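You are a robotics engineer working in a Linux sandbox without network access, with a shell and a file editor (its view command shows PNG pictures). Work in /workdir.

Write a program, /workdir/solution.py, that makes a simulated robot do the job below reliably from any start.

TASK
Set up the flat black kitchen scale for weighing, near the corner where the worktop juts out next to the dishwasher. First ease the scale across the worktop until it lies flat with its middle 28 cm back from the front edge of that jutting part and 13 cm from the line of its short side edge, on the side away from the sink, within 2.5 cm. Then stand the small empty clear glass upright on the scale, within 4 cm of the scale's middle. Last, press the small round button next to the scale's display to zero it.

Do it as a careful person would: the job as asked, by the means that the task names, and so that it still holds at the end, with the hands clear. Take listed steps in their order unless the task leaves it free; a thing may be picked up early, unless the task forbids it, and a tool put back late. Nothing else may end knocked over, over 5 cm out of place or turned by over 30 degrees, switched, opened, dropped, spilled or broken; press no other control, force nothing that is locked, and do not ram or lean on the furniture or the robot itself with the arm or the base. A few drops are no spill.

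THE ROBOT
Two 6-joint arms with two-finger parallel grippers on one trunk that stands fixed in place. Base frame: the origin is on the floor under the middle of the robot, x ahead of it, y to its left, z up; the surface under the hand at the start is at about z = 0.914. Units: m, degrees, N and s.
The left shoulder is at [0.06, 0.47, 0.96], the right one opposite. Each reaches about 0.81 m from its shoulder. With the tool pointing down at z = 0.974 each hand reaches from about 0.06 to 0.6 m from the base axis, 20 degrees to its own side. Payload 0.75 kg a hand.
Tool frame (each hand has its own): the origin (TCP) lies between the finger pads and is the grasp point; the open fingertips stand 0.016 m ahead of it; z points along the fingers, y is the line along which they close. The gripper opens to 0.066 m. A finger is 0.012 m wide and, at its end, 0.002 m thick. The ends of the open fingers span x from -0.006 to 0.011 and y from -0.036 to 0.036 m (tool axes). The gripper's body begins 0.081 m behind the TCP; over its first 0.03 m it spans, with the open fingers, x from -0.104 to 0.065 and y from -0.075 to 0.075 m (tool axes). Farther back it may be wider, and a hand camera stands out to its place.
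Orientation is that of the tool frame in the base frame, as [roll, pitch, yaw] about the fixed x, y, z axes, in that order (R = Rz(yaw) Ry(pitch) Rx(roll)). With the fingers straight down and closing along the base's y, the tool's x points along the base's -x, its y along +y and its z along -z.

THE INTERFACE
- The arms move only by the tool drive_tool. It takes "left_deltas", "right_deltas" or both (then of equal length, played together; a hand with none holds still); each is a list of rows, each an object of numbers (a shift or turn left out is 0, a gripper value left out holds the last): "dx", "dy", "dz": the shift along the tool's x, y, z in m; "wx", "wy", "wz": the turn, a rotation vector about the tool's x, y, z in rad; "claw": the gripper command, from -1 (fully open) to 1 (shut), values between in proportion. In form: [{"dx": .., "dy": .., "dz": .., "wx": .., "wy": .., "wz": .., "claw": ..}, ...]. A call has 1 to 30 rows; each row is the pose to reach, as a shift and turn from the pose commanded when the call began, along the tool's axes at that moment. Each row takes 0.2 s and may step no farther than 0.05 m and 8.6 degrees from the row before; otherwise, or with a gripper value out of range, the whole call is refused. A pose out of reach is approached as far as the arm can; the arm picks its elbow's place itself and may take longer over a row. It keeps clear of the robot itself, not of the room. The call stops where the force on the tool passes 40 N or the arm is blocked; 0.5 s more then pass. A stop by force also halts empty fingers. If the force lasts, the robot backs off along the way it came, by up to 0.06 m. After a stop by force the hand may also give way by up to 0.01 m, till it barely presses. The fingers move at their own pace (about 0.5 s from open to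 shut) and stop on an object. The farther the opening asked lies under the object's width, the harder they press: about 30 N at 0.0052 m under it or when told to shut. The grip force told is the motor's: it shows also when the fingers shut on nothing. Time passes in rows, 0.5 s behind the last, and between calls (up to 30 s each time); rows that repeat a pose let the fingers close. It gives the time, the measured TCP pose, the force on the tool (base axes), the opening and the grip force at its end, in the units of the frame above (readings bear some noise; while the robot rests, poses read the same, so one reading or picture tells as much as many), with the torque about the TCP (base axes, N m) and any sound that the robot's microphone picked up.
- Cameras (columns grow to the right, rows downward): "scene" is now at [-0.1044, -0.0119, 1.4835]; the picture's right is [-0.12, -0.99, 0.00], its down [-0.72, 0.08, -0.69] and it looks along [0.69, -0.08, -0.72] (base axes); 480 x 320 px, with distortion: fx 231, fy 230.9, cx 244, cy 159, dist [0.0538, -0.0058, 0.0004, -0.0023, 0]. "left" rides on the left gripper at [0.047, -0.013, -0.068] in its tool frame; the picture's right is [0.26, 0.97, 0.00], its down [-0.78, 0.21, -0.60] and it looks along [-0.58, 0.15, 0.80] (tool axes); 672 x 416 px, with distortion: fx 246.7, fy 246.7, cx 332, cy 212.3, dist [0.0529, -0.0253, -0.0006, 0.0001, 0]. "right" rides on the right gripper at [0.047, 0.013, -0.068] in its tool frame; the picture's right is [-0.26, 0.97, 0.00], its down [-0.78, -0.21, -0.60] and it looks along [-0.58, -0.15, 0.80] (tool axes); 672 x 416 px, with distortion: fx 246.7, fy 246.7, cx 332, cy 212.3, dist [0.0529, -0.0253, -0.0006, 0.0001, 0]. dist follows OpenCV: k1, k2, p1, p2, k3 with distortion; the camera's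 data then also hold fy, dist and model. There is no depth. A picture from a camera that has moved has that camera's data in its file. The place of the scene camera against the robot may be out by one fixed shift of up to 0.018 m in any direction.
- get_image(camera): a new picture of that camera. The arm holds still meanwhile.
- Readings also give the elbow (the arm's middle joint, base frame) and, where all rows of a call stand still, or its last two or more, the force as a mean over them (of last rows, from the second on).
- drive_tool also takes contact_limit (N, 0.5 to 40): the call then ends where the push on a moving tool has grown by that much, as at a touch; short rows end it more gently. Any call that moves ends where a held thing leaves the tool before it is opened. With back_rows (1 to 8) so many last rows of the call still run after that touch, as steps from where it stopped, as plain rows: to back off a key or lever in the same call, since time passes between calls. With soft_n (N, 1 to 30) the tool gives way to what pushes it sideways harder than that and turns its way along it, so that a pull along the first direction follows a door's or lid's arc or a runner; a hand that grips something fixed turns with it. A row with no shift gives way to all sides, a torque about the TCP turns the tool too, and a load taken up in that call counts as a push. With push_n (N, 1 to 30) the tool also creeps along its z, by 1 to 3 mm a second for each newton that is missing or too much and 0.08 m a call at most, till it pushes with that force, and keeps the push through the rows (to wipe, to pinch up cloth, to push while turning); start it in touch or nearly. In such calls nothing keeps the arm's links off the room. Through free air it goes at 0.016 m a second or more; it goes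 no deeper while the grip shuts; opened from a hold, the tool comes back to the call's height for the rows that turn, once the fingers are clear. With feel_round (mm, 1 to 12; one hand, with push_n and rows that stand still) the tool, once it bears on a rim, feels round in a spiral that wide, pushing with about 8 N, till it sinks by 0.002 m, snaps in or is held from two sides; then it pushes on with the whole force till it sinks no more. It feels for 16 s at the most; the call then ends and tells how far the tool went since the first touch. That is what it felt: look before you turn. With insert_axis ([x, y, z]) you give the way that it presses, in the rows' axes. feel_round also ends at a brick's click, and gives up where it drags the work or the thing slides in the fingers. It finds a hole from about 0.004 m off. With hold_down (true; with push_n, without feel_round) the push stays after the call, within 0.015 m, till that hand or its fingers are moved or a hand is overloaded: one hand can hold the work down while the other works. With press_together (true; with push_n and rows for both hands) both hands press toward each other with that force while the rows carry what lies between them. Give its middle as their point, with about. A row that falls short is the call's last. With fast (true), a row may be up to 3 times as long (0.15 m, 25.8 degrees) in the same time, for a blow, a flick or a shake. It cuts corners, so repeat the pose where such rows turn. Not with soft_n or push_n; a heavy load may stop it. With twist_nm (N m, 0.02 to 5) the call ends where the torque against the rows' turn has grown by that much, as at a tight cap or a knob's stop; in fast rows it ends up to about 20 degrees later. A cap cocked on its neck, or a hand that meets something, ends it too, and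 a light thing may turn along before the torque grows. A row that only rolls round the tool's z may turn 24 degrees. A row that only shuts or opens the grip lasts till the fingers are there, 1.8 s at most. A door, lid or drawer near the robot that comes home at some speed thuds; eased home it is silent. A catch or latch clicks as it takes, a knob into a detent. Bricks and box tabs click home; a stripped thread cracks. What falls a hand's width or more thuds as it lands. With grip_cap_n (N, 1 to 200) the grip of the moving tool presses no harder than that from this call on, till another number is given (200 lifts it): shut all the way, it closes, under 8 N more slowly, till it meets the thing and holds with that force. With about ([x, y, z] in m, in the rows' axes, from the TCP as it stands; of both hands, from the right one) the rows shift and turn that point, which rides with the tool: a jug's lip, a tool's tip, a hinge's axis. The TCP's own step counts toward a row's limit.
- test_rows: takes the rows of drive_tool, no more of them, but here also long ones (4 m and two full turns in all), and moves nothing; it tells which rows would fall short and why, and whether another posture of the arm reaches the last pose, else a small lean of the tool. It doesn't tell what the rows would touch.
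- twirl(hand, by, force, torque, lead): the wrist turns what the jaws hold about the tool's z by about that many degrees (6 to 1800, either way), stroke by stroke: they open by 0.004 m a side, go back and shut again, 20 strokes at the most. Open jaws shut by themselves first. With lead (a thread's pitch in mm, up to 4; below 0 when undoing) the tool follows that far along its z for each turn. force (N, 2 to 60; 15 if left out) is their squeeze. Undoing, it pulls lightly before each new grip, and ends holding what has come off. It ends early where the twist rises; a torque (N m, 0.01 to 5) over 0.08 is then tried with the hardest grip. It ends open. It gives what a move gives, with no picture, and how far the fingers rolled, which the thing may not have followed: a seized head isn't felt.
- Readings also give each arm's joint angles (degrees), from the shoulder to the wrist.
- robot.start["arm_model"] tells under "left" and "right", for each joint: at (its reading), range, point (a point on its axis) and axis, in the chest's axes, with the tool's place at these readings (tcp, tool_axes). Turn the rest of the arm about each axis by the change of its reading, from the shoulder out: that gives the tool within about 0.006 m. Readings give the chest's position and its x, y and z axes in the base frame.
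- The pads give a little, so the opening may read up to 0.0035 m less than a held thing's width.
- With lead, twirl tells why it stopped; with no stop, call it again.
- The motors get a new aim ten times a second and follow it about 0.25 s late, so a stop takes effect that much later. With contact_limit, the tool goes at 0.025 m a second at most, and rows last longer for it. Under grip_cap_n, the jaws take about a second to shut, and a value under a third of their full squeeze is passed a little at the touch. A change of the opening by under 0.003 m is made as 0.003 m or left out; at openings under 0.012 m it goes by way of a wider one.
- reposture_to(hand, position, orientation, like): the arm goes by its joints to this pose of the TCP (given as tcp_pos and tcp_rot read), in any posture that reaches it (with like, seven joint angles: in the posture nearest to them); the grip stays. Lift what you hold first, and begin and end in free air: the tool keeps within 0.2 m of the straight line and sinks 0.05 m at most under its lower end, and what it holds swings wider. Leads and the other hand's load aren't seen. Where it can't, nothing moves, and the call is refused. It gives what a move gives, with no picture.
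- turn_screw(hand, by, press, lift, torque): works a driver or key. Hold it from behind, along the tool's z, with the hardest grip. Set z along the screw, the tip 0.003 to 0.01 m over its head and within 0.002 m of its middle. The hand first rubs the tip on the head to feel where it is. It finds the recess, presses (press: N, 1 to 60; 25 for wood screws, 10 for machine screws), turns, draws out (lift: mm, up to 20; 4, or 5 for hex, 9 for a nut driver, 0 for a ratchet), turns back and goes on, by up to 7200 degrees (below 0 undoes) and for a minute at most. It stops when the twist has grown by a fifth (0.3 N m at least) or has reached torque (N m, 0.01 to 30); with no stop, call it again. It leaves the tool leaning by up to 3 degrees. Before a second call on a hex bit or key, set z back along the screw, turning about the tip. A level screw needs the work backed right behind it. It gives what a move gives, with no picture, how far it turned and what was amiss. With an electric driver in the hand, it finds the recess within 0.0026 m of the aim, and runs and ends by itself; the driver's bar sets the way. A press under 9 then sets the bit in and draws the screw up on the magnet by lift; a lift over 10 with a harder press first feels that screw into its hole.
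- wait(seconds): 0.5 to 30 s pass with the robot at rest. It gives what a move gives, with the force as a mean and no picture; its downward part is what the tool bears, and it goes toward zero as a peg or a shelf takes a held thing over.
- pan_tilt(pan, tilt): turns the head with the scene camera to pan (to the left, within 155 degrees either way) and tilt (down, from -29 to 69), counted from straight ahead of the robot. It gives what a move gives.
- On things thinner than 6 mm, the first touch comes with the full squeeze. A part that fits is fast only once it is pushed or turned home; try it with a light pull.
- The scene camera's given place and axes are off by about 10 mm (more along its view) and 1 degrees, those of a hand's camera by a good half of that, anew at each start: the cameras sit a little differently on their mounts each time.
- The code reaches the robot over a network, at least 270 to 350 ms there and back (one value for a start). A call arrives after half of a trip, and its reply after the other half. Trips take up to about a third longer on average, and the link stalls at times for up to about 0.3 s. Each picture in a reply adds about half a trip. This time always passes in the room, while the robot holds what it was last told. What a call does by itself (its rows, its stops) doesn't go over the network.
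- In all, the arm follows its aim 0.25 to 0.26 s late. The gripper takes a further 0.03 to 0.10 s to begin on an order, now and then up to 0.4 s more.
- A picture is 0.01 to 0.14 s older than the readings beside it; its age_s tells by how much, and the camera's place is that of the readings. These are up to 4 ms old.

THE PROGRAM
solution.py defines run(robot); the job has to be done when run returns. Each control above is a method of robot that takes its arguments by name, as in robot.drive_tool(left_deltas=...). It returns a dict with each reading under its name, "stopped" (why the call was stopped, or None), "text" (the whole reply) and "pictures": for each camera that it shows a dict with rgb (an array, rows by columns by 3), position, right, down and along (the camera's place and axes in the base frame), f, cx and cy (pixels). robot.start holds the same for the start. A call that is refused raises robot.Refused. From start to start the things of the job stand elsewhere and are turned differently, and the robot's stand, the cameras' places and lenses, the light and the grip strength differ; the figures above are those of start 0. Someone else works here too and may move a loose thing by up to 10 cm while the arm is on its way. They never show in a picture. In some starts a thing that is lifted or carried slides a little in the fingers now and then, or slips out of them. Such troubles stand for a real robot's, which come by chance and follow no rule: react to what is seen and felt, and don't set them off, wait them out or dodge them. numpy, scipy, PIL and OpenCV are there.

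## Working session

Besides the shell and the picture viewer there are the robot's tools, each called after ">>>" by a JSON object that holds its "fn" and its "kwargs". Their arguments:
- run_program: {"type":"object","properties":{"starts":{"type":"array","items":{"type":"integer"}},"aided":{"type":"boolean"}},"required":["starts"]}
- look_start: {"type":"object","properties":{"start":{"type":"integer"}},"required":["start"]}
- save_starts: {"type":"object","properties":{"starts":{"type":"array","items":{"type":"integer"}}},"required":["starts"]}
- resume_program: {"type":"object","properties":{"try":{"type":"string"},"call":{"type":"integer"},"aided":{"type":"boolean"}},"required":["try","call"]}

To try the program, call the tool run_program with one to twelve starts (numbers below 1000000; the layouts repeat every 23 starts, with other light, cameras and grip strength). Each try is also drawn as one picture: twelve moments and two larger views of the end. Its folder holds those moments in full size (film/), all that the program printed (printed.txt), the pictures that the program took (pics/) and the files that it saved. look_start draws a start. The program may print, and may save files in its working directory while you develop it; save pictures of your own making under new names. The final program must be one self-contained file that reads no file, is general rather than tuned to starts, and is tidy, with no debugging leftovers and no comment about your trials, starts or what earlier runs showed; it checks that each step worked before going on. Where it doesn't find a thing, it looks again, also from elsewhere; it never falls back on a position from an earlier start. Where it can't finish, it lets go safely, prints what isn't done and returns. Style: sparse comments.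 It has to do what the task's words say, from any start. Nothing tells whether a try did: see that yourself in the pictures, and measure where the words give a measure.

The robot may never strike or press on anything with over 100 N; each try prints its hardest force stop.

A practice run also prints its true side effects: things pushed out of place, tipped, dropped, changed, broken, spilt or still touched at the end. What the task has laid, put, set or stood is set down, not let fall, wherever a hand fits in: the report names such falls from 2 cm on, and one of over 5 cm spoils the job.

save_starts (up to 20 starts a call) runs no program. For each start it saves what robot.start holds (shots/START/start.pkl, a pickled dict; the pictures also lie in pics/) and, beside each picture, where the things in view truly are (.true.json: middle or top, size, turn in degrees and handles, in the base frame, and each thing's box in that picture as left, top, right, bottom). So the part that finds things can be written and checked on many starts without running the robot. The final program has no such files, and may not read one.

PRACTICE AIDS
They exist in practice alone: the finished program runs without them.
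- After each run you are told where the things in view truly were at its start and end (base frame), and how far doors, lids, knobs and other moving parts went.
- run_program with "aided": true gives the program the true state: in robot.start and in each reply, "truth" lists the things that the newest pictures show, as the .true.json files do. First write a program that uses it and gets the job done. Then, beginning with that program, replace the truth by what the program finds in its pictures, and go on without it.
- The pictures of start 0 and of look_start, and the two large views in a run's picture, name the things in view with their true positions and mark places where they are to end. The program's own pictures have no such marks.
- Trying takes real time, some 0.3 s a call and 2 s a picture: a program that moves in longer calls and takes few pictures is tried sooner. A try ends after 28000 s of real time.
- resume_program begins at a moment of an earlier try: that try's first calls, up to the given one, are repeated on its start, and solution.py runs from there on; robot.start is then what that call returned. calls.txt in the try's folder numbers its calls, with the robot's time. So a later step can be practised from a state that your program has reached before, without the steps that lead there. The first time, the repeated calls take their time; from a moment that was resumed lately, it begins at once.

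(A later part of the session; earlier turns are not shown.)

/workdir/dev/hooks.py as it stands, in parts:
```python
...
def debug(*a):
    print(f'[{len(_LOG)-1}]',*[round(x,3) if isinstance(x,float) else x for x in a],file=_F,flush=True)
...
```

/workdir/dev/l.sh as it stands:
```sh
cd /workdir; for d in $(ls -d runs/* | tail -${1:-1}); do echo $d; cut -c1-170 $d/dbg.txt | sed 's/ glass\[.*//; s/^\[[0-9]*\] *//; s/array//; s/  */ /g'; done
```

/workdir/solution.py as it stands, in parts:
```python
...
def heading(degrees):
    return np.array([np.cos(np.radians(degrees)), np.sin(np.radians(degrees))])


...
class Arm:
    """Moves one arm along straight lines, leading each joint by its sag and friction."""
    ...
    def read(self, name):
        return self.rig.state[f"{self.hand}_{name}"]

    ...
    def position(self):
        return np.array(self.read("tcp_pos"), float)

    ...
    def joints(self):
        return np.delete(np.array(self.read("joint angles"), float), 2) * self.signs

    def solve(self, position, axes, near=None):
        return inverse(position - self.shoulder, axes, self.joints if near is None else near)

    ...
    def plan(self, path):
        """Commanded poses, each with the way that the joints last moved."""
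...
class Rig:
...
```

>>> {"fn": "run_program", "kwargs": {"starts": [316,317,318,319,320,321,322,323,324,325,326,327]}}

```text
start 316: the program ran to its end; ended at 271 s after 155 calls; force stops 0; side effects: none; picture: runs/062_start316/film.png
truly, at the start (base frame, m): kitchen scale middle [0.321, -0.122, 0.923], turned -90.0 degrees; near end of the bench top [0.655, -0.095, 0.914], turned -90.0 degrees; juice glass middle [0.563, 0.086, 0.952], turned 68.0 degrees; kitchen scale tare button middle [0.235, -0.177, 0.933], slid to -0.0 (shut 0.0, open 0.002); dishwasher start button middle [0.377, 0.132, 0.808], slid to -0.0 (shut 0.0, open 0.003); dishwasher quick button middle [0.377, 0.19, 0.808], slid to -0.0 (shut 0.0, open 0.003); used dinner plate middle [0.615, -0.41, 0.926], turned -90.0 degrees; dishwasher power button middle [0.377, 0.248, 0.808], slid to -0.0 (shut 0.0, open 0.003); cutlery drawer middle [0.526, -0.339, 0.751], slid to 0.0 (shut 0.0, open 0.59); spray trigger middle [0.715, 0.115, 1.144], turned to -0.0 degrees (shut 0.0, open 22.0)
truly, at the end (base frame, m): kitchen scale middle [0.503, -0.175, 0.923], turned -91.0 degrees; near end of the bench top [0.655, -0.095, 0.914], turned -90.0 degrees; juice glass middle [0.508, -0.173, 0.97], turned 23.0 degrees; salad spinner bowl middle [0.588, 0.392, 0.984], turned -90.0 degrees; salad spinner basket middle [0.588, 0.392, 0.977], turned -90.0 degrees; striped tea towel middle [0.478, 0.648, 0.929], its own corners [[0.507, 0.755, 0.843], [0.314, 0.616, 0.861], [0.511, 0.55, 0.921], [0.376, 0.661, 0.941]], 25% lying open; used dinner plate middle [0.615, -0.41, 0.926], turned -90.0 degrees; used cereal bowl middle [0.56, -0.65, 0.948], turned -90.0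 degrees; dishwasher power button middle [0.377, 0.248, 0.808], slid to -0.0 (shut 0.0, open 0.003); frying pan middle [0.699, 0.47, 0.986], turned 77.0 degrees; dishwasher quick button middle [0.377, 0.19, 0.808], slid to -0.0 (shut 0.0, open 0.003); printed drying mat middle [0.666, 0.453, 0.917], turned -90.0 degrees
truly, parts that move: kitchen scale tare button slides from 0 (shut) to 2 (open) mm: -0 at the start, -0 to 2 on the way, -0 at the end; dishwasher start button slides from 0 (shut) to 3 (open) mm: -0 at the start, -0 to -0 on the way, -0 at the end; dishwasher quick button slides from 0 (shut) to 3 (open) mm: -0 at the start, -0 to -0 on the way, -0 at the end; dishwasher power button slides from 0 (shut) to 3 (open) mm: -0 at the start, -0 to -0 on the way, -0 at the end; cutlery drawer slides from 0 (shut) to 590 (open) mm: 0 at the start, 0 to 0 on the way, 0 at the end; spray trigger turns from 0 (shut) to 22 (open) degrees: -0 at the start, -0 to -0 on the way, -0 at the end; utensil drawer slides from 0 (shut) to 590 (open) mm: 0 at the start, 0 to 0 on the way, 0 at the end
Done: the scale lies at its place, the glass stands on it and the display reads zero.

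start 317: the program ran to its end; ended at 407 s after 238 calls; force stops 0; side effects: none; picture: runs/062_start317/film.png
truly, at the start (base frame, m): kitchen scale middle [0.325, -0.061, 0.923], turned -90.0 degrees; near end of the bench top [0.655, -0.045, 0.914], turned -90.0 degrees; juice glass middle [0.504, 0.153, 0.952], turned -134.0 degrees; kitchen scale tare button middle [0.239, -0.116, 0.933], slid to -0.0 (shut 0.0, open 0.002); dishwasher start button middle [0.377, 0.182, 0.808], slid to -0.0 (shut 0.0, open 0.003); dishwasher quick button middle [0.377, 0.24, 0.808], slid to -0.0 (shut 0.0, open 0.003); dishwasher power button middle [0.377, 0.298, 0.808], slid to -0.0 (shut 0.0, open 0.003); used dinner plate middle [0.615, -0.36, 0.926], turned -90.0 degrees; cutlery drawer middle [0.526, -0.29, 0.751], slid to 0.0 (shut 0.0, open 0.59)
truly, at the end (base frame, m): kitchen scale middle [0.498, -0.128, 0.923], turned -91.0 degrees; near end of the bench top [0.655, -0.045, 0.914], turned -90.0 degrees; juice glass middle [0.498, -0.129, 0.97], turned -161.0 degrees; kitchen scale tare button middle [0.411, -0.181, 0.933], slid to -0.0 (shut 0.0, open 0.002); salad spinner bowl middle [0.588, 0.442, 0.984], turned -90.0 degrees; salad spinner basket middle [0.588, 0.442, 0.977], turned -90.0 degrees; used cereal bowl middle [0.56, -0.6, 0.948], turned -90.0 degrees; dishwasher power button middle [0.377, 0.298, 0.808], slid to -0.0 (shut 0.0, open 0.003); striped tea towel middle [0.478, 0.698, 0.929], its own corners [[0.507, 0.805, 0.843], [0.314, 0.665, 0.861], [0.511, 0.6, 0.921], [0.376, 0.711, 0.941]], 25% lying open; used dinner plate middle [0.615, -0.36, 0.926], turned -90.0 degrees; dishwasher quick button middle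 [0.377, 0.24, 0.808], slid to -0.0 (shut 0.0, open 0.003); frying pan middle [0.699, 0.52, 0.986], turned 77.0 degrees; dishwasher start button middle [0.377, 0.182, 0.808], slid to -0.0 (shut 0.0, open 0.003); printed drying mat middle [0.666, 0.503, 0.917], turned -90.0 degrees; used coffee mug middle [0.54, -0.76, 0.961], turned -130.0 degrees
truly, parts that move: kitchen scale tare button slides from 0 (shut) to 2 (open) mm: -0 at the start, -0 to 2 on the way, -0 at the end; dishwasher start button slides from 0 (shut) to 3 (open) mm: -0 at the start, -0 to -0 on the way, -0 at the end; dishwasher quick button slides from 0 (shut) to 3 (open) mm: -0 at the start, -0 to -0 on the way, -0 at the end; dishwasher power button slides from 0 (shut) to 3 (open) mm: -0 at the start, -0 to -0 on the way, -0 at the end; cutlery drawer slides from 0 (shut) to 590 (open) mm: 0 at the start, 0 to 0 on the way, 0 at the end; spray trigger turns from 0 (shut) to 22 (open) degrees: -0 at the start, -0 to -0 on the way, -0 at the end; utensil drawer slides from 0 (shut) to 590 (open) mm: 0 at the start, 0 to 0 on the way, 0 at the end
Done: the scale lies at its place, the glass stands on it and the display reads zero.

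start 318: the program ran to its end; ended at 231 s after 142 calls; force stops 0; side effects: none; picture: runs/062_start318/film.png
truly, at the start (base frame, m): kitchen scale middle [0.397, -0.117, 0.923], turned -90.0 degrees; near end of the bench top [0.655, -0.045, 0.914], turned -90.0 degrees; juice glass middle [0.524, 0.133, 0.952], turned -44.0 degrees; kitchen scale tare button middle [0.311, -0.172, 0.933], slid to -0.0 (shut 0.0, open 0.002); used dinner plate middle [0.615, -0.36, 0.926], turned -90.0 degrees; dishwasher start button middle [0.377, 0.182, 0.808], slid to -0.0 (shut 0.0, open 0.003); dishwasher quick button middle [0.377, 0.24, 0.808], slid to -0.0 (shut 0.0, open 0.003); dishwasher power button middle [0.377, 0.298, 0.808], slid to -0.0 (shut 0.0, open 0.003); cutlery drawer middle [0.526, -0.29, 0.751], slid to 0.0 (shut 0.0, open 0.59); used cereal bowl middle [0.56, -0.6, 0.948], turned -90.0 degrees; tumbler middle [0.71, -0.56, 0.96], turned -90.0 degrees
truly, at the end (base frame, m): kitchen scale middle [0.5, -0.124, 0.923], turned -92.0 degrees; near end of the bench top [0.655, -0.045, 0.914], turned -90.0 degrees; juice glass middle [0.507, -0.123, 0.97], turned -81.0 degrees; salad spinner bowl middle [0.588, 0.442, 0.984], turned -90.0 degrees; salad spinner basket middle [0.588, 0.442, 0.977], turned -90.0 degrees; used cereal bowl middle [0.56, -0.6, 0.948], turned -90.0 degrees; striped tea towel middle [0.478, 0.698, 0.929], its own corners [[0.507, 0.805, 0.843], [0.314, 0.665, 0.861], [0.511, 0.6, 0.921], [0.376, 0.711, 0.941]], 25% lying open; used dinner plate middle [0.615, -0.36, 0.926], turned -90.0 degrees; frying pan middle [0.699, 0.52, 0.986], turned 77.0 degrees; printed drying mat middle [0.666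, 0.503, 0.917], turned -90.0 degrees
truly, parts that move: kitchen scale tare button slides from 0 (shut) to 2 (open) mm: -0 at the start, -0 to 2 on the way, -0 at the end; dishwasher start button slides from 0 (shut) to 3 (open) mm: -0 at the start, -0 to -0 on the way, -0 at the end; dishwasher quick button slides from 0 (shut) to 3 (open) mm: -0 at the start, -0 to -0 on the way, -0 at the end; dishwasher power button slides from 0 (shut) to 3 (open) mm: -0 at the start, -0 to -0 on the way, -0 at the end; cutlery drawer slides from 0 (shut) to 590 (open) mm: 0 at the start, 0 to 0 on the way, 0 at the end; utensil drawer slides from 0 (shut) to 590 (open) mm: 0 at the start, 0 to 0 on the way, 0 at the end; spray trigger turns from 0 (shut) to 22 (open) degrees: -0 at the start, -0 to -0 on the way, -0 at the end
Done: the scale lies at its place, the glass stands on it and the display reads zero.

start 319: the program ran to its end; ended at 308 s after 182 calls; force stops 0; side effects: none; picture: runs/062_start319/film.png
truly, at the start (base frame, m): kitchen scale middle [0.347, -0.187, 0.923], turned -90.0 degrees; near end of the bench top [0.655, -0.045, 0.914], turned -90.0 degrees; juice glass middle [0.541, 0.15, 0.952], turned 16.0 degrees; kitchen scale tare button middle [0.261, -0.242, 0.933], slid to -0.0 (shut 0.0, open 0.002); dishwasher start button middle [0.377, 0.182, 0.808], slid to -0.0 (shut 0.0, open 0.003); dishwasher quick button middle [0.377, 0.24, 0.808], slid to -0.0 (shut 0.0, open 0.003); dishwasher power button middle [0.377, 0.298, 0.808], slid to -0.0 (shut 0.0, open 0.003); used dinner plate middle [0.615, -0.36, 0.926], turned -90.0 degrees
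truly, at the end (base frame, m): kitchen scale middle [0.502, -0.125, 0.923], turned -91.0 degrees; near end of the bench top [0.655, -0.045, 0.914], turned -90.0 degrees; juice glass middle [0.491, -0.124, 0.97], turned -21.0 degrees; salad spinner bowl middle [0.588, 0.442, 0.984], turned -90.0 degrees; salad spinner basket middle [0.588, 0.442, 0.977], turned -90.0 degrees; used cereal bowl middle [0.56, -0.6, 0.948], turned -90.0 degrees; striped tea towel middle [0.478, 0.698, 0.929], its own corners [[0.507, 0.805, 0.843], [0.314, 0.665, 0.861], [0.511, 0.6, 0.921], [0.376, 0.711, 0.941]], 25% lying open; used dinner plate middle [0.615, -0.36, 0.926], turned -90.0 degrees; frying pan middle [0.699, 0.52, 0.986], turned 77.0 degrees; printed drying mat middle [0.666, 0.503, 0.917], turned -90.0 degrees; used coffee mug middle [0.54, -0.76, 0.961], turned -130.0 degrees
truly, parts that move: kitchen scale tare button slides from 0 (shut) to 2 (open) mm: -0 at the start, -0 to 2 on the way, -0 at the end; dishwasher start button slides from 0 (shut) to 3 (open) mm: -0 at the start, -0 to -0 on the way, -0 at the end; dishwasher quick button slides from 0 (shut) to 3 (open) mm: -0 at the start, -0 to -0 on the way, -0 at the end; dishwasher power button slides from 0 (shut) to 3 (open) mm: -0 at the start, -0 to -0 on the way, -0 at the end; cutlery drawer slides from 0 (shut) to 590 (open) mm: 0 at the start, 0 to 0 on the way, 0 at the end; utensil drawer slides from 0 (shut) to 590 (open) mm: 0 at the start, 0 to 0 on the way, 0 at the end; spray trigger turns from 0 (shut) to 22 (open) degrees: -0 at the start, -0 to -0 on the way, -0 at the end
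Done: the scale lies at its place, the glass stands on it and the display reads zero.

start 320: the program ran to its end; ended at 330 s after 188 calls; force stops 1, the hardest at 40 N; side effects: none; picture: runs/062_start320/film.png
truly, at the start (base frame, m): kitchen scale middle [0.372, -0.164, 0.923], turned -90.0 degrees; near end of the bench top [0.655, -0.095, 0.914], turned -90.0 degrees; juice glass middle [0.507, 0.18, 0.952], turned 173.0 degrees; kitchen scale tare button middle [0.286, -0.219, 0.933], slid to -0.0 (shut 0.0, open 0.002); dishwasher start button middle [0.377, 0.132, 0.808], slid to -0.0 (shut 0.0, open 0.003); dishwasher quick button middle [0.377, 0.19, 0.808], slid to -0.0 (shut 0.0, open 0.003); dishwasher power button middle [0.377, 0.248, 0.808], slid to -0.0 (shut 0.0, open 0.003); used dinner plate middle [0.615, -0.41, 0.926], turned -90.0 degrees; cutlery drawer middle [0.526, -0.34, 0.751], slid to 0.0 (shut 0.0, open 0.59); spray trigger middle [0.715, 0.115, 1.144], turned to -0.0 degrees (shut 0.0, open 22.0)
truly, at the end (base frame, m): kitchen scale middle [0.502, -0.167, 0.923], turned -89.0 degrees; near end of the bench top [0.655, -0.095, 0.914], turned -90.0 degrees; juice glass middle [0.507, -0.167, 0.97], turned 128.0 degrees; salad spinner bowl middle [0.588, 0.392, 0.984], turned -90.0 degrees; salad spinner basket middle [0.588, 0.392, 0.977], turned -90.0 degrees; striped tea towel middle [0.478, 0.648, 0.929], its own corners [[0.507, 0.755, 0.843], [0.314, 0.615, 0.861], [0.511, 0.55, 0.921], [0.376, 0.661, 0.941]], 25% lying open; used dinner plate middle [0.615, -0.41, 0.926], turned -90.0 degrees; used cereal bowl middle [0.56, -0.65, 0.948], turned -90.0 degrees; frying pan middle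 [0.699, 0.47, 0.986], turned 77.0 degrees; printed drying mat middle [0.666, 0.453, 0.917], turned -90.0 degrees
truly, parts that move: kitchen scale tare button slides from 0 (shut) to 2 (open) mm: -0 at the start, -0 to 2 on the way, -0 at the end; dishwasher start button slides from 0 (shut) to 3 (open) mm: -0 at the start, -0 to -0 on the way, -0 at the end; dishwasher quick button slides from 0 (shut) to 3 (open) mm: -0 at the start, -0 to -0 on the way, -0 at the end; dishwasher power button slides from 0 (shut) to 3 (open) mm: -0 at the start, -0 to -0 on the way, -0 at the end; cutlery drawer slides from 0 (shut) to 590 (open) mm: 0 at the start, 0 to 0 on the way, 0 at the end; spray trigger turns from 0 (shut) to 22 (open) degrees: -0 at the start, -0 to -0 on the way, -0 at the end; utensil drawer slides from 0 (shut) to 590 (open) mm: 0 at the start, 0 to 0 on the way, 0 at the end
Done: the scale lies at its place, the glass stands on it and the display reads zero.

start 321: the program ran to its end; ended at 245 s after 142 calls; force stops 1, the hardest at 40 N; side effects: none; picture: runs/062_start321/film.png
truly, at the start (base frame, m): kitchen scale middle [0.365, -0.148, 0.923], turned -90.0 degrees; near end of the bench top [0.655, -0.095, 0.914], turned -90.0 degrees; juice glass middle [0.538, 0.087, 0.952], turned -86.0 degrees; kitchen scale tare button middle [0.279, -0.203, 0.933], slid to -0.0 (shut 0.0, open 0.002); used dinner plate middle [0.615, -0.41, 0.926], turned -90.0 degrees; dishwasher start button middle [0.377, 0.132, 0.808], slid to -0.0 (shut 0.0, open 0.003); used cereal bowl middle [0.56, -0.65, 0.948], turned -90.0 degrees; dishwasher quick button middle [0.377, 0.19, 0.808], slid to -0.0 (shut 0.0, open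 0.003); dishwasher power button middle [0.377, 0.248, 0.808], slid to -0.0 (shut 0.0, open 0.003); cutlery drawer middle [0.526, -0.34, 0.751], slid to 0.0 (shut 0.0, open 0.59); tumbler middle [0.71, -0.61, 0.96], turned -90.0 degrees; dish brush middle [0.8, -0.415, 0.934], turned -88.0 degrees; spray trigger middle [0.715, 0.115, 1.144], turned to -0.0 degrees (shut 0.0, open 22.0); used coffee mug middle [0.54, -0.81, 0.961], turned -130.0 degrees
truly, at the end (base frame, m): kitchen scale middle [0.501, -0.169, 0.923], turned -89.0 degrees; near end of the bench top [0.655, -0.095, 0.914], turned -90.0 degrees; juice glass middle [0.491, -0.173, 0.97], turned -114.0 degrees; salad spinner bowl middle [0.588, 0.392, 0.984], turned -90.0 degrees; salad spinner basket middle [0.588, 0.392, 0.977], turned -90.0 degrees; striped tea towel middle [0.478, 0.648, 0.929], its own corners [[0.507, 0.755, 0.843], [0.314, 0.615, 0.861], [0.511, 0.55, 0.921], [0.376, 0.661, 0.941]], 25% lying open; used dinner plate middle [0.615, -0.41, 0.926], turned -90.0 degrees; used cereal bowl middle [0.56, -0.65, 0.948], turned -90.0 degrees; frying pan middle [0.699, 0.47, 0.986], turned 77.0 degrees; printed drying mat middle [0.666, 0.453, 0.917], turned -90.0 degrees
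truly, parts that move: kitchen scale tare button slides from 0 (shut) to 2 (open) mm: -0 at the start, -0 to 2 on the way, -0 at the end; dishwasher start button slides from 0 (shut) to 3 (open) mm: -0 at the start, -0 to -0 on the way, -0 at the end; dishwasher quick button slides from 0 (shut) to 3 (open) mm: -0 at the start, -0 to -0 on the way, -0 at the end; dishwasher power button slides from 0 (shut) to 3 (open) mm: -0 at the start, -0 to -0 on the way, -0 at the end; cutlery drawer slides from 0 (shut) to 590 (open) mm: 0 at the start, 0 to 0 on the way, 0 at the end; spray trigger turns from 0 (shut) to 22 (open) degrees: -0 at the start, -0 to -0 on the way, -0 at the end; utensil drawer slides from 0 (shut) to 590 (open) mm: 0 at the start, 0 to 0 on the way, 0 at the end
Done: the scale lies at its place, the glass stands on it and the display reads zero.

start 322: the program ran to its end; ended at 243 s after 151 calls; force stops 0; side effects: none; picture: runs/062_start322/film.png
truly, at the start (base frame, m): kitchen scale middle [0.443, -0.05, 0.923], turned -90.0 degrees; near end of the bench top [0.655, -0.045, 0.914], turned -90.0 degrees; juice glass middle [0.614, 0.191, 0.952], turned -112.0 degrees; kitchen scale tare button middle [0.357, -0.105, 0.933], slid to -0.0 (shut 0.0, open 0.002); dishwasher start button middle [0.377, 0.182, 0.808], slid to -0.0 (shut 0.0, open 0.003); dishwasher quick button middle [0.377, 0.24, 0.808], slid to -0.0 (shut 0.0, open 0.003); dishwasher power button middle [0.377, 0.298, 0.808], slid to -0.0 (shut 0.0, open 0.003); spray trigger middle [0.715, 0.165, 1.144], turned to -0.0 degrees (shut 0.0, open 22.0)
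truly, at the end (base frame, m): kitchen scale middle [0.497, -0.121, 0.923], turned -91.0 degrees; near end of the bench top [0.655, -0.045, 0.914], turned -90.0 degrees; juice glass middle [0.506, -0.118, 0.97], turned -157.0 degrees; kitchen scale tare button middle [0.411, -0.175, 0.933], slid to -0.0 (shut 0.0, open 0.002); salad spinner bowl middle [0.588, 0.442, 0.984], turned -90.0 degrees; salad spinner basket middle [0.588, 0.442, 0.977], turned -90.0 degrees; used cereal bowl middle [0.56, -0.6, 0.948], turned -90.0 degrees; dishwasher power button middle [0.377, 0.298, 0.808], slid to -0.0 (shut 0.0, open 0.003); striped tea towel middle [0.478, 0.698, 0.929], its own corners [[0.507, 0.805, 0.843], [0.314, 0.666, 0.861], [0.511, 0.6, 0.921], [0.376, 0.711, 0.941]], 25% lying open; used dinner plate middle [0.615, -0.36, 0.926], turned -90.0 degrees; dishwasher quick button middle [0.377, 0.24, 0.808], slid to -0.0 (shut 0.0, open 0.003); frying pan middle [0.699, 0.52, 0.986], turned 77.0 degrees; used coffee mug middle [0.54, -0.76, 0.961], turned -130.0 degrees; printed drying mat middle [0.666, 0.503, 0.917], turned -90.0 degrees; dishwasher start button middle [0.377, 0.182, 0.808], slid to -0.0 (shut 0.0, open 0.003)
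truly, parts that move: kitchen scale tare button slides from 0 (shut) to 2 (open) mm: -0 at the start, -0 to 2 on the way, -0 at the end; dishwasher start button slides from 0 (shut) to 3 (open) mm: -0 at the start, -0 to -0 on the way, -0 at the end; dishwasher quick button slides from 0 (shut) to 3 (open) mm: -0 at the start, -0 to -0 on the way, -0 at the end; dishwasher power button slides from 0 (shut) to 3 (open) mm: -0 at the start, -0 to -0 on the way, -0 at the end; spray trigger turns from 0 (shut) to 22 (open) degrees: -0 at the start, -0 to -0 on the way, -0 at the end; cutlery drawer slides from 0 (shut) to 590 (open) mm: 0 at the start, 0 to 0 on the way, 0 at the end; utensil drawer slides from 0 (shut) to 590 (open) mm: 0 at the start, 0 to 0 on the way, 0 at the end
Done: the scale lies at its place, the glass stands on it and the display reads zero.

start 323: the program ran to its end; ended at 256 s after 157 calls; force stops 0; side effects: none; picture: runs/062_start323/film.png
truly, at the start (base frame, m): kitchen scale middle [0.364, -0.066, 0.923], turned -90.0 degrees; near end of the bench top [0.655, -0.045, 0.914], turned -90.0 degrees; juice glass middle [0.623, 0.203, 0.952], turned 11.0 degrees; kitchen scale tare button middle [0.278, -0.121, 0.933], slid to -0.0 (shut 0.0, open 0.002); dishwasher start button middle [0.377, 0.182, 0.808], slid to -0.0 (shut 0.0, open 0.003); dishwasher quick button middle [0.377, 0.24, 0.808], slid to -0.0 (shut 0.0, open 0.003); dishwasher power button middle [0.377, 0.298, 0.808], slid to -0.0 (shut 0.0, open 0.003); used dinner plate middle [0.615, -0.36, 0.926], turned -90.0 degrees; cutlery drawer middle [0.526, -0.289, 0.751], slid to 0.0 (shut 0.0, open 0.59)
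truly, at the end (base frame, m): kitchen scale middle [0.5, -0.126, 0.923], turned -91.0 degrees; near end of the bench top [0.655, -0.045, 0.914], turned -90.0 degrees; juice glass middle [0.5, -0.127, 0.97], turned -31.0 degrees; kitchen scale tare button middle [0.413, -0.179, 0.933], slid to -0.0 (shut 0.0, open 0.002); salad spinner bowl middle [0.588, 0.442, 0.984], turned -90.0 degrees; salad spinner basket middle [0.588, 0.442, 0.977], turned -90.0 degrees; used cereal bowl middle [0.56, -0.6, 0.948], turned -90.0 degrees; striped tea towel middle [0.478, 0.698, 0.929], its own corners [[0.507, 0.805, 0.843], [0.314, 0.666, 0.861], [0.511, 0.6, 0.921], [0.376, 0.711, 0.941]], 25% lying open; dishwasher power button middle [0.377, 0.298, 0.808], slid to -0.0 (shut 0.0, open 0.003); used dinner plate middle [0.615, -0.36, 0.926], turned -90.0 degrees; dishwasher quick button middle [0.377, 0.24, 0.808], slid to -0.0 (shut 0.0, open 0.003); frying pan middle [0.699, 0.52, 0.986], turned 77.0 degrees; used coffee mug middle [0.54, -0.76, 0.961], turned -130.0 degrees; printed drying mat middle [0.666, 0.503, 0.917], turned -90.0 degrees; dishwasher start button middle [0.377, 0.182, 0.808], slid to -0.0 (shut 0.0, open 0.003)
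truly, parts that move: kitchen scale tare button slides from 0 (shut) to 2 (open) mm: -0 at the start, -0 to 2 on the way, -0 at the end; dishwasher start button slides from 0 (shut) to 3 (open) mm: -0 at the start, -0 to -0 on the way, -0 at the end; dishwasher quick button slides from 0 (shut) to 3 (open) mm: -0 at the start, -0 to -0 on the way, -0 at the end; dishwasher power button slides from 0 (shut) to 3 (open) mm: -0 at the start, -0 to -0 on the way, -0 at the end; cutlery drawer slides from 0 (shut) to 590 (open) mm: 0 at the start, 0 to 0 on the way, 0 at the end; utensil drawer slides from 0 (shut) to 590 (open) mm: 0 at the start, 0 to 0 on the way, 0 at the end; spray trigger turns from 0 (shut) to 22 (open) degrees: -0 at the start, -0 to -0 on the way, -0 at the end
Done: the scale lies at its place, the glass stands on it and the display reads zero.

start 324: the program ran to its end; ended at 338 s after 199 calls; force stops 1, the hardest at 40 N; side effects: none; picture: runs/062_start324/film.png
truly, at the start (base frame, m): kitchen scale middle [0.443, -0.077, 0.923], turned -90.0 degrees; near end of the bench top [0.705, -0.045, 0.914], turned -90.0 degrees; juice glass middle [0.63, 0.178, 0.952], turned -132.0 degrees; kitchen scale tare button middle [0.357, -0.132, 0.933], slid to -0.0 (shut 0.0, open 0.002); dishwasher start button middle [0.427, 0.182, 0.808], slid to -0.0 (shut 0.0, open 0.003); dishwasher quick button middle [0.427, 0.24, 0.808], slid to -0.0 (shut 0.0, open 0.003); dishwasher power button middle [0.427, 0.298, 0.808], slid to -0.0 (shut 0.0, open 0.003); used dinner plate middle [0.665, -0.36, 0.926], turned -90.0 degrees; cutlery drawer middle [0.576, -0.289, 0.751], slid to 0.0 (shut 0.0, open 0.59)
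truly, at the end (base frame, m): kitchen scale middle [0.555, -0.123, 0.923], turned -89.0 degrees; near end of the bench top [0.705, -0.045, 0.914], turned -90.0 degrees; juice glass middle [0.545, -0.129, 0.97], turned -169.0 degrees; salad spinner bowl middle [0.638, 0.442, 0.984], turned -90.0 degrees; salad spinner basket middle [0.638, 0.442, 0.977], turned -90.0 degrees; used cereal bowl middle [0.61, -0.6, 0.948], turned -90.0 degrees; striped tea towel middle [0.528, 0.698, 0.929], its own corners [[0.557, 0.805, 0.843], [0.364, 0.666, 0.861], [0.561, 0.6, 0.921], [0.426, 0.711, 0.941]], 25% lying open; used dinner plate middle [0.665, -0.36, 0.926], turned -90.0 degrees
truly, parts that move: kitchen scale tare button slides from 0 (shut) to 2 (open) mm: -0 at the start, -0 to 2 on the way, -0 at the end; dishwasher start button slides from 0 (shut) to 3 (open) mm: -0 at the start, -0 to -0 on the way, -0 at the end; dishwasher quick button slides from 0 (shut) to 3 (open) mm: -0 at the start, -0 to -0 on the way, -0 at the end; dishwasher power button slides from 0 (shut) to 3 (open) mm: -0 at the start, -0 to -0 on the way, -0 at the end; cutlery drawer slides from 0 (shut) to 590 (open) mm: 0 at the start, 0 to 0 on the way, 0 at the end; spray trigger turns from 0 (shut) to 22 (open) degrees: -0 at the start, -0 to -0 on the way, -0 at the end; utensil drawer slides from 0 (shut) to 590 (open) mm: 0 at the start, 0 to 0 on the way, 0 at the end
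Done: the scale lies at its place, the glass stands on it and the display reads zero.

start 325: the program ran to its end; ended at 350 s after 197 calls; force stops 0; side effects: none; picture: runs/062_start325/film.png
truly, at the start (base frame, m): kitchen scale middle [0.356, -0.153, 0.923], turned -90.0 degrees; near end of the bench top [0.655, -0.095, 0.914], turned -90.0 degrees; juice glass middle [0.516, 0.135, 0.952], turned -3.0 degrees; kitchen scale tare button middle [0.27, -0.208, 0.933], slid to -0.0 (shut 0.0, open 0.002); dishwasher start button middle [0.377, 0.132, 0.808], slid to -0.0 (shut 0.0, open 0.003); dishwasher quick button middle [0.377, 0.19, 0.808], slid to -0.0 (shut 0.0, open 0.003); dishwasher power button middle [0.377, 0.248, 0.808], slid to -0.0 (shut 0.0, open 0.003); used dinner plate middle [0.615, -0.41, 0.926], turned -90.0 degrees; cutlery drawer middle [0.526, -0.34, 0.751], slid to 0.0 (shut 0.0, open 0.59); spray trigger middle [0.715, 0.115, 1.144], turned to -0.0 degrees (shut 0.0, open 22.0)
truly, at the end (base frame, m): kitchen scale middle [0.5, -0.172, 0.923], turned -90.0 degrees; near end of the bench top [0.655, -0.095, 0.914], turned -90.0 degrees; juice glass middle [0.502, -0.17, 0.97], turned -39.0 degrees; salad spinner bowl middle [0.588, 0.392, 0.984], turned -90.0 degrees; salad spinner basket middle [0.588, 0.392, 0.977], turned -90.0 degrees; striped tea towel middle [0.478, 0.648, 0.929], its own corners [[0.507, 0.755, 0.843], [0.314, 0.615, 0.861], [0.511, 0.55, 0.921], [0.376, 0.661, 0.941]], 25% lying open; used dinner plate middle [0.615, -0.41, 0.926], turned -90.0 degrees; used cereal bowl middle [0.56, -0.65, 0.948], turned -90.0 degrees; dishwasher power button middle [0.377,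 0.248, 0.808], slid to -0.0 (shut 0.0, open 0.003); frying pan middle [0.699, 0.47, 0.986], turned 77.0 degrees; dishwasher quick button middle [0.377, 0.19, 0.808], slid to -0.0 (shut 0.0, open 0.003); printed drying mat middle [0.666, 0.453, 0.917], turned -90.0 degrees
truly, parts that move: kitchen scale tare button slides from 0 (shut) to 2 (open) mm: -0 at the start, -0 to 2 on the way, -0 at the end; dishwasher start button slides from 0 (shut) to 3 (open) mm: -0 at the start, -0 to -0 on the way, -0 at the end; dishwasher quick button slides from 0 (shut) to 3 (open) mm: -0 at the start, -0 to -0 on the way, -0 at the end; dishwasher power button slides from 0 (shut) to 3 (open) mm: -0 at the start, -0 to -0 on the way, -0 at the end; cutlery drawer slides from 0 (shut) to 590 (open) mm: 0 at the start, 0 to 0 on the way, 0 at the end; spray trigger turns from 0 (shut) to 22 (open) degrees: -0 at the start, -0 to -0 on the way, -0 at the end; utensil drawer slides from 0 (shut) to 590 (open) mm: 0 at the start, 0 to 0 on the way, 0 at the end
Done: the scale lies at its place, the glass stands on it and the display reads zero.

start 326: the program ran to its end; ended at 248 s after 147 calls; force stops 0; side effects: none; picture: runs/062_start326/film.png
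truly, at the start (base frame, m): kitchen scale middle [0.379, -0.114, 0.923], turned -90.0 degrees; near end of the bench top [0.655, -0.045, 0.914], turned -90.0 degrees; juice glass middle [0.526, 0.168, 0.952], turned 0.0 degrees; kitchen scale tare button middle [0.293, -0.169, 0.933], slid to -0.0 (shut 0.0, open 0.002); dishwasher start button middle [0.377, 0.182, 0.808], slid to -0.0 (shut 0.0, open 0.003); dishwasher quick button middle [0.377, 0.24, 0.808], slid to -0.0 (shut 0.0, open 0.003); dishwasher power button middle [0.377, 0.298, 0.808], slid to -0.0 (shut 0.0, open 0.003); used dinner plate middle [0.615, -0.36, 0.926], turned -90.0 degrees; cutlery drawer middle [0.526, -0.289, 0.751], slid to 0.0 (shut 0.0, open 0.59)
truly, at the end (base frame, m): kitchen scale middle [0.501, -0.123, 0.923], turned -90.0 degrees; near end of the bench top [0.655, -0.045, 0.914], turned -90.0 degrees; juice glass middle [0.5, -0.13, 0.97], turned -36.0 degrees; kitchen scale tare button middle [0.414, -0.178, 0.933], slid to -0.0 (shut 0.0, open 0.002); salad spinner bowl middle [0.588, 0.442, 0.984], turned -90.0 degrees; salad spinner basket middle [0.588, 0.442, 0.977], turned -90.0 degrees; used cereal bowl middle [0.56, -0.6, 0.948], turned -90.0 degrees; striped tea towel middle [0.478, 0.698, 0.929], its own corners [[0.507, 0.805, 0.843], [0.314, 0.666, 0.861], [0.511, 0.6, 0.921], [0.376, 0.711, 0.941]], 25% lying open; used dinner plate middle [0.615, -0.36, 0.926], turned -90.0 degrees; frying pan middle [0.699, 0.52, 0.986], turned 77.0 degrees; printed drying mat middle [0.666, 0.503, 0.917], turned -90.0 degrees; used coffee mug middle [0.54, -0.76, 0.961], turned -130.0 degrees
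truly, parts that move: kitchen scale tare button slides from 0 (shut) to 2 (open) mm: -0 at the start, -0 to 2 on the way, -0 at the end; dishwasher start button slides from 0 (shut) to 3 (open) mm: -0 at the start, -0 to -0 on the way, -0 at the end; dishwasher quick button slides from 0 (shut) to 3 (open) mm: -0 at the start, -0 to -0 on the way, -0 at the end; dishwasher power button slides from 0 (shut) to 3 (open) mm: -0 at the start, -0 to -0 on the way, -0 at the end; cutlery drawer slides from 0 (shut) to 590 (open) mm: 0 at the start, 0 to 0 on the way, 0 at the end; spray trigger turns from 0 (shut) to 22 (open) degrees: -0 at the start, -0 to -0 on the way, -0 at the end; utensil drawer slides from 0 (shut) to 590 (open) mm: 0 at the start, 0 to 0 on the way, 0 at the end
Done: the scale lies at its place, the glass stands on it and the display reads zero.

start 327: the program ran to its end; ended at 372 s after 213 calls; force stops 1, the hardest at 40 N; side effects: none; picture: runs/062_start327/film.png
truly, at the start (base frame, m): kitchen scale middle [0.459, -0.079, 0.923], turned -90.0 degrees; near end of the bench top [0.755, -0.045, 0.914], turned -90.0 degrees; juice glass middle [0.633, 0.206, 0.952], turned -122.0 degrees; kitchen scale tare button middle [0.373, -0.134, 0.933], slid to -0.0 (shut 0.0, open 0.002); dishwasher start button middle [0.477, 0.182, 0.808], slid to -0.0 (shut 0.0, open 0.003); dishwasher quick button middle [0.477, 0.24, 0.808], slid to -0.0 (shut 0.0, open 0.003); dishwasher power button middle [0.477, 0.298, 0.808], slid to -0.0 (shut 0.0, open 0.003)
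truly, at the end (base frame, m): kitchen scale middle [0.6, -0.116, 0.923], turned -90.0 degrees; near end of the bench top [0.755, -0.045, 0.914], turned -90.0 degrees; juice glass middle [0.593, -0.107, 0.97], turned -160.0 degrees; salad spinner bowl middle [0.688, 0.442, 0.984], turned -90.0 degrees; dishwasher power button middle [0.477, 0.298, 0.808], slid to -0.0 (shut 0.0, open 0.003); salad spinner basket middle [0.688, 0.442, 0.977], turned -90.0 degrees; striped tea towel middle [0.578, 0.698, 0.929], its own corners [[0.607, 0.805, 0.843], [0.414, 0.665, 0.861], [0.611, 0.6, 0.921], [0.476, 0.711, 0.941]], 25% lying open; dishwasher quick button middle [0.477, 0.24, 0.808], slid to -0.0 (shut 0.0, open 0.003); used cereal bowl middle [0.66, -0.6, 0.948], turned -90.0 degrees
truly, parts that move: kitchen scale tare button slides from 0 (shut) to 2 (open) mm: -0 at the start, -0 to 2 on the way, -0 at the end; dishwasher start button slides from 0 (shut) to 3 (open) mm: -0 at the start, -0 to -0 on the way, -0 at the end; dishwasher quick button slides from 0 (shut) to 3 (open) mm: -0 at the start, -0 to -0 on the way, -0 at the end; dishwasher power button slides from 0 (shut) to 3 (open) mm: -0 at the start, -0 to -0 on the way, -0 at the end; cutlery drawer slides from 0 (shut) to 590 (open) mm: 0 at the start, 0 to 0 on the way, 0 at the end; spray trigger turns from 0 (shut) to 22 (open) degrees: -0 at the start, -0 to -0 on the way, -0 at the end; utensil drawer slides from 0 (shut) to 590 (open) mm: 0 at the start, 0 to 0 on the way, 0 at the end
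Done: the scale lies at its place, the glass stands on it and the display reads zero.
```

```bash
cd /workdir; cat > dev/dur.py <<'E'
import sys
for d in sys.argv[1:]:
    L=[l.split() for l in open(d+'/calls.txt')]
    out=[];t0=0
    for l in L:
        t=float(l[1]); k=l[3]
        out.append(f"[{l[0]}G]" if k=='get_image' else f"[{l[0]}R]" if k=='reposture_to' else f"{t-t0:.1f}"); t0=t
    print(d,' '.join(out))
E
python3 dev/dur.py runs/062_start32{0,1,4,7} runs/058_start315 runs/062_start326
```

```text
runs/062_start320 [1R] [2R] [3G] 1.8 [5G] 5.3 [7G] 4.6 1.7 [10G] 1.5 1.5 1.7 [14R] [15G] 6.9 [17G] 3.0 1.5 2.0 1.3 1.1 1.1 1.1 1.6 1.1 1.0 1.1 1.1 1.1 1.1 3.3 [33G] 5.8 1.9 2.1 1.3 1.1 1.1 1.1 1.0 1.1 1.1 1.1 1.1 1.1 1.1 1.1 1.1 1.2 1.1 1.0 1.1 1.2 1.0 1.1 1.1 1.0 1.1 1.1 1.1 1.1 1.1 1.1 1.5 1.3 1.1 1.5 2.1 1.1 1.5 2.0 3.1 4.1 [75R] 1.8 2.5 [78R] [79G] 4.7 [81G] 4.9 1.7 [84G] 1.3 1.1 1.0 1.1 1.1 1.1 1.1 1.1 1.1 1.2 1.8 1.2 1.1 1.1 1.1 1.1 1.1 1.3 1.2 1.4 1.6 1.2 1.4 1.7 2.5 [110R] [111G] 6.9 [113G] 8.1 [115G] 5.0 1.9 1.2 [119G] 2.6 [121G] 2.1 1.1 1.1 [125G] 1.9 1.0 [128G] 2.1 1.9 1.3 1.1 1.8 1.7 1.7 1.7 1.8 1.7 1.7 6.5 6.9 5.8 [143G] 1.3 1.1 1.0 1.1 1.1 1.2 1.0 1.1 1.4 2.5 2.8 6.8 7.0 3.1 7.0 2.2 [160R] [161G] 4.1 [163G] 3.6 1.7 1.2 [167G] 1.5 [169G] 3.0 1.0 1.1 1.2 1.1 1.1 1.1 1.1 1.1 1.0 1.2 1.9 2.1 1.9 [184R] [185G] 4.1 [187G] [188R]
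runs/062_start321 [1R] [2R] [3G] 1.8 [5G] 5.2 [7G] 4.7 1.6 [10G] 1.2 1.1 1.0 1.0 1.0 1.0 1.0 1.0 1.3 1.6 1.1 1.0 1.0 1.1 1.0 1.0 1.2 1.3 1.7 1.6 1.6 1.0 1.4 1.9 2.6 [36R] [37G] 4.4 [39G] 5.7 1.6 [42G] 1.2 1.1 1.0 1.0 1.0 1.1 1.0 1.1 1.2 1.6 1.0 1.1 1.0 1.0 1.0 1.1 1.0 1.2 1.2 1.6 1.7 1.0 1.5 1.8 2.4 [68R] [69G] 6.3 [71G] 7.2 [73G] 6.1 1.9 [76G] 2.9 1.0 [79G] 2.2 1.0 [82G] 1.9 1.1 [85G] 2.4 1.0 1.8 1.2 1.0 1.7 1.6 1.6 1.7 1.7 3.9 6.8 4.5 [99G] 1.2 1.1 1.2 1.2 1.1 1.0 1.0 1.0 1.0 1.1 1.1 1.1 1.6 1.4 7.0 5.6 5.7 [117R] [118G] 5.8 [120G] 5.2 1.6 1.0 [124G] 1.8 [126G] 2.7 1.0 1.0 1.0 1.0 1.1 1.0 1.0 2.0 2.0 1.8 [138R] [139G] 5.6 [141G] [142R]
runs/062_start324 [1R] [2R] [3G] 1.8 [5G] 6.4 [7G] 3.4 1.6 [10G] 1.4 1.4 1.7 3.4 [15R] [16G] 6.2 [18G] 3.4 1.6 1.1 1.0 1.1 1.0 1.1 1.0 1.1 1.0 1.1 1.0 1.1 1.2 1.5 1.0 1.2 1.0 1.2 1.0 1.1 1.0 1.0 1.3 1.2 1.8 1.4 1.1 1.5 1.7 3.4 [50R] [51G] 4.6 [53G] 6.4 1.7 [56G] 1.3 1.0 1.1 1.0 1.1 1.0 1.1 1.1 1.1 1.2 1.6 1.1 1.0 1.1 1.0 1.1 1.0 1.1 1.0 1.3 1.2 1.7 1.6 1.4 1.1 1.5 1.9 2.9 [85R] [86G] 4.9 [88G] 6.4 1.6 1.1 1.0 [93G] 1.5 1.1 1.0 1.0 1.1 1.0 1.1 1.0 1.1 1.2 1.7 1.0 1.1 1.2 1.1 1.0 1.1 1.0 1.3 1.2 1.5 1.4 1.1 1.4 1.9 2.5 [120R] [121G] 6.3 [123G] 6.0 [125G] 6.3 2.0 1.0 1.1 [130G] 2.9 1.0 1.0 1.1 [135G] 2.2 1.1 [138G] 2.0 [140G] 2.4 1.8 1.3 1.1 1.7 1.7 1.5 1.6 1.6 2.2 1.6 5.6 6.9 2.0 [155G] 1.2 1.0 1.1 1.0 1.2 1.0 1.1 1.1 1.1 1.0 1.0 1.7 1.5 6.8 5.2 6.5 [172R] [173G] 6.6 [175G] 6.7 1.6 1.1 1.0 [180G] 1.4 [182G] 2.9 1.0 1.1 1.0 1.1 1.0 1.1 1.0 2.0 2.1 2.4 [194R] [195G] 6.9 [197G] 5.9 [199R]
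runs/062_start327 [1R] [2R] [3G] 1.7 [5G] 5.3 [7G] 8.9 1.7 [10G] 1.2 1.1 1.1 1.4 1.0 1.1 1.0 1.3 1.6 1.1 1.1 1.0 1.1 1.0 1.1 1.0 1.1 1.2 1.3 1.6 1.7 1.5 1.4 1.3 1.4 1.7 2.4 [38R] [39G] 6.5 [41G] 4.2 1.7 2.0 1.3 1.1 1.1 1.0 1.1 1.1 1.0 1.0 1.1 1.0 3.3 [56G] 7.2 1.7 2.0 1.3 1.0 1.1 1.0 1.1 1.0 1.1 1.0 1.1 1.0 1.1 1.1 1.0 1.2 1.3 1.1 1.0 1.1 1.0 1.1 1.0 1.1 1.0 1.1 1.0 1.6 1.0 1.1 2.1 2.0 1.1 1.4 2.1 5.2 3.1 [95R] 1.8 2.7 [98R] [99G] 4.7 [101G] 7.1 1.6 1.1 [105G] 1.2 1.1 1.0 1.1 1.0 1.2 1.0 1.1 1.1 1.0 1.7 1.0 1.1 1.0 1.1 1.0 1.1 1.0 1.1 1.2 1.3 1.6 1.2 1.5 1.8 2.5 [132R] [133G] 6.3 [135G] 7.9 [137G] 6.3 1.9 1.0 [141G] 2.4 [143G] 2.2 [145G] 1.9 1.0 1.1 1.0 [150G] 2.3 1.2 1.1 1.0 1.9 1.2 1.1 1.6 1.7 1.7 1.6 1.7 1.7 4.7 6.8 3.3 4.5 [168G] 1.3 1.1 1.1 1.0 1.1 1.0 1.1 1.1 1.7 2.8 6.9 6.9 3.0 6.9 2.4 [184R] [185G] 4.2 [187G] 5.1 1.7 1.7 1.0 1.1 [193G] 1.6 [195G] 2.8 1.2 1.2 1.0 1.1 1.0 1.1 1.0 1.1 2.3 2.0 2.7 [208R] [209G] 4.6 [211G] 6.8 [213R]
runs/058_start315 [1R] [2R] [3G] 2.0 [5G] 5.8 [7G] 9.7 1.7 1.2 1.4 [12G] 1.3 1.1 1.1 1.3 1.1 1.1 1.1 1.2 1.1 1.3 1.8 1.2 1.1 1.1 1.2 1.1 1.1 1.2 1.1 1.1 1.3 1.4 1.8 1.6 1.7 1.7 1.1 1.6 1.9 2.9 [43R] [44G] 5.2 [46G] 7.6 1.8 1.1 [50G] 1.3 1.1 1.2 1.2 1.1 1.1 1.2 1.3 1.8 1.3 1.0 1.3 1.2 1.1 1.1 1.2 1.3 1.2 1.8 1.8 1.4 1.1 1.6 1.9 2.7 [76R] [77G] 6.5 [79G] 8.6 [81G] 6.5 1.9 1.1 1.1 1.2 [87G] 3.3 1.3 [90G] 2.1 1.2 [93G] 2.2 1.1 [96G] 2.7 1.9 1.5 1.3 1.6 1.8 1.6 1.8 1.7 4.7 6.9 2.1 [109G] 1.3 1.2 1.1 1.1 1.2 1.0 1.2 1.3 1.1 1.2 2.4 1.5 6.9 4.5 5.8 [125R] [126G] 4.7 [128G] 6.6 1.8 1.2 1.2 1.1 [134G] 1.6 1.1 1.2 1.1 [139G] 3.0 1.0 1.1 1.1 1.1 1.2 1.1 1.1 1.1 1.1 1.2 1.1 2.0 3.0 2.6 [155R] [156G] 4.5 [158G] 6.6 [160R]
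runs/062_start326 [1R] [2R] [3G] 1.8 [5G] 5.5 [7G] 4.9 1.7 [10G] 1.4 1.0 1.2 1.0 1.1 1.1 1.1 1.0 1.3 1.7 1.1 1.1 1.1 1.1 1.1 1.1 1.1 1.0 1.1 1.3 1.3 1.7 1.5 1.6 1.2 1.4 2.2 2.9 [39R] [40G] 4.7 [42G] 5.2 1.7 1.1 [46G] 1.3 1.2 1.1 1.2 1.0 1.1 1.1 1.1 1.0 1.4 1.6 1.1 1.2 1.0 1.2 1.1 1.1 1.1 1.1 1.0 1.2 1.4 1.3 1.8 1.5 1.2 1.4 1.9 2.8 [76R] [77G] 6.7 [79G] 8.7 [81G] 5.1 1.8 [84G] 2.6 1.1 1.0 [88G] 2.3 1.1 [91G] 2.1 1.1 [94G] 2.3 1.8 1.4 1.4 1.5 1.7 1.8 1.6 1.9 2.1 4.3 [106G] 1.5 1.1 1.1 1.2 1.1 1.0 1.2 2.7 2.9 5.5 6.1 [118R] [119G] 4.4 [121G] 6.4 1.7 1.1 1.1 [126G] 1.4 [128G] 2.8 1.2 1.1 1.1 1.1 1.2 1.0 1.1 1.2 1.1 1.1 2.1 2.1 2.1 [143R] [144G] 4.2 [146G] [147R]
```

```bash
cd /workdir && cat > dev/x9.py <<'E'

_ON=[0]
_fo=Rig.follow
def _fo2(self,paths):
    a=list(paths)[0]
    if _ON[0]:
        pl=a.plan(paths[a]); 
    r=_fo(self,paths)
    if _ON[0]:
        F=np.array(a.read('contact_force'))
        debug(int(r),'cmd',a.solve(*pl[0][:2])[1:3].round(2),a.solve(*pl[-1][:2])[1:3].round(2),'q',a.joints[1:5].round(1),'way',pl[-1][2][1:3].round(1),'z',round(a.position[2],4),'F',round(float(F[:2]@heading(a.joints[0]))),round(F[2]))
    return r
Rig.follow=_fo2
_lg=let_go
def let_go(arm):
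    debug('before: cmd',arm.solve(*arm.aim)[1:3].round(2),'q',arm.joints[1:5].round(1),'leads',arm.leads[:,1:3].round(2).tolist())
    _ON[0]=1; _lg(arm); _ON[0]=0
    raise SystemExit
_g=Arm.grip
def _g2(self,c):
    _g(self,c)
    if _ON[0]: debug('grip q',self.joints[1:5].round(1),round(self.position[2],4))
Arm.grip=_g2
_run=run
def run(robot):
    try: _run(robot)
    except SystemExit: pass
E
cat fin/*.py dev/hooks.py dev/x9.py > solution.py
```

```text
(no output)
```

>>> {"fn": "resume_program", "kwargs": {"try": "058_start315", "call": 77}}

```text
start 315: the program ran to its end; ended at 211 s after 48 calls; force stops 0; side effects: none; picture: runs/063_start315/film.png
truly, at the start (base frame, m): kitchen scale middle [0.38, -0.073, 0.923], turned -90.0 degrees; near end of the bench top [0.705, -0.045, 0.914], turned -90.0 degrees; juice glass middle [0.626, 0.155, 0.952], turned -81.0 degrees; kitchen scale tare button middle [0.294, -0.128, 0.933], slid to -0.0 (shut 0.0, open 0.002); dishwasher start button middle [0.427, 0.182, 0.808], slid to -0.0 (shut 0.0, open 0.003); dishwasher quick button middle [0.427, 0.24, 0.808], slid to -0.0 (shut 0.0, open 0.003); dishwasher power button middle [0.427, 0.298, 0.808], slid to -0.0 (shut 0.0, open 0.003)
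truly, at the end (base frame, m): kitchen scale middle [0.553, -0.12, 0.923], turned -90.0 degrees; near end of the bench top [0.705, -0.045, 0.914], turned -90.0 degrees; juice glass middle [0.558, -0.119, 0.97], turned -118.0 degrees; used dinner plate middle [0.665, -0.36, 0.926], turned -90.0 degrees; cutlery drawer middle [0.576, -0.29, 0.751], slid to 0.0 (shut 0.0, open 0.59); spray trigger middle [0.765, 0.165, 1.144], turned to -0.0 degrees (shut 0.0, open 22.0); spray bottle middle [0.778, 0.193, 1.053], turned -115.0 degrees; dishwasher start button middle [0.427, 0.182, 0.808], slid to -0.0 (shut 0.0, open 0.003); kitchen roll middle [0.95, -0.23, 1.029], turned -90.0 degrees; used cereal bowl middle [0.61, -0.6, 0.948], turned -90.0 degrees; dish brush middle [0.85, -0.365, 0.934], turned -88.0 degrees; dishwasher quick button middle [0.427, 0.24, 0.808], slid to -0.0 (shut 0.0, open 0.003)
truly, parts that move: kitchen scale tare button slides from 0 (shut) to 2 (open) mm: -0 at the start, -0 to -0 on the way, -0 at the end; dishwasher start button slides from 0 (shut) to 3 (open) mm: -0 at the start, -0 to -0 on the way, -0 at the end; dishwasher quick button slides from 0 (shut) to 3 (open) mm: -0 at the start, -0 to -0 on the way, -0 at the end; dishwasher power button slides from 0 (shut) to 3 (open) mm: -0 at the start, -0 to -0 on the way, -0 at the end; cutlery drawer slides from 0 (shut) to 590 (open) mm: 0 at the start, 0 to 0 on the way, 0 at the end; spray trigger turns from 0 (shut) to 22 (open) degrees: -0 at the start, -0 to -0 on the way, -0 at the end; utensil drawer slides from 0 (shut) to 590 (open) mm: 0 at the start, 0 to 0 on the way, 0 at the end
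```

```bash
cd /workdir && sh dev/l.sh
```

```text
runs/063_start315
before: cmd [56.23 32.8 ] q [59.3 28.7 10.2 22.4] leads [[-2.77, -1.06], [-1.65, 1.35]]
1 cmd [55.92 34.26] [55.92 34.26] q [59.1 31.3 11. 20.5] way [1. 1.] z 0.992 F 19 4
1 cmd [56.15 34.26] [56.15 34.26] q [59. 33. 11.8 19.4] way [1. 1.] z 0.982 F -4 -3
1 cmd [56.37 34.26] [56.37 34.26] q [58.9 33.1 12. 19.3] way [1. 1.] z 0.982 F 14 2
1 cmd [56.59 34.26] [56.59 34.26] q [58.9 33.4 13. 19.2] way [1. 1.] z 0.981 F 19 2
1 cmd [56.81 34.26] [56.81 34.26] q [58.9 33.5 11.6 19.2] way [1. 1.] z 0.979 F 18 1
1 cmd [57.04 34.26] [57.04 34.26] q [58.8 34. 11.6 18.5] way [1. 1.] z 0.979 F 15 2
1 cmd [57.26 34.26] [57.26 34.26] q [58.8 34. 11.5 18.5] way [1. 1.] z 0.979 F 23 4
1 cmd [57.48 34.26] [57.48 34.26] q [58.8 34.1 11.5 18.4] way [1. 1.] z 0.979 F 18 5
1 cmd [57.29 35.61] [57.29 35.61] q [58.7 34.6 12.5 17.2] way [1. 1.] z 0.979 F 25 7
grip q [58.7 34.7 13.4 17. ] 0.979
1 cmd [55.24 36.32] [50.63 36.32] q [54.1 36.7 14.9 15.8] way [-1. 1.] z 1.029 F 1 -8
```

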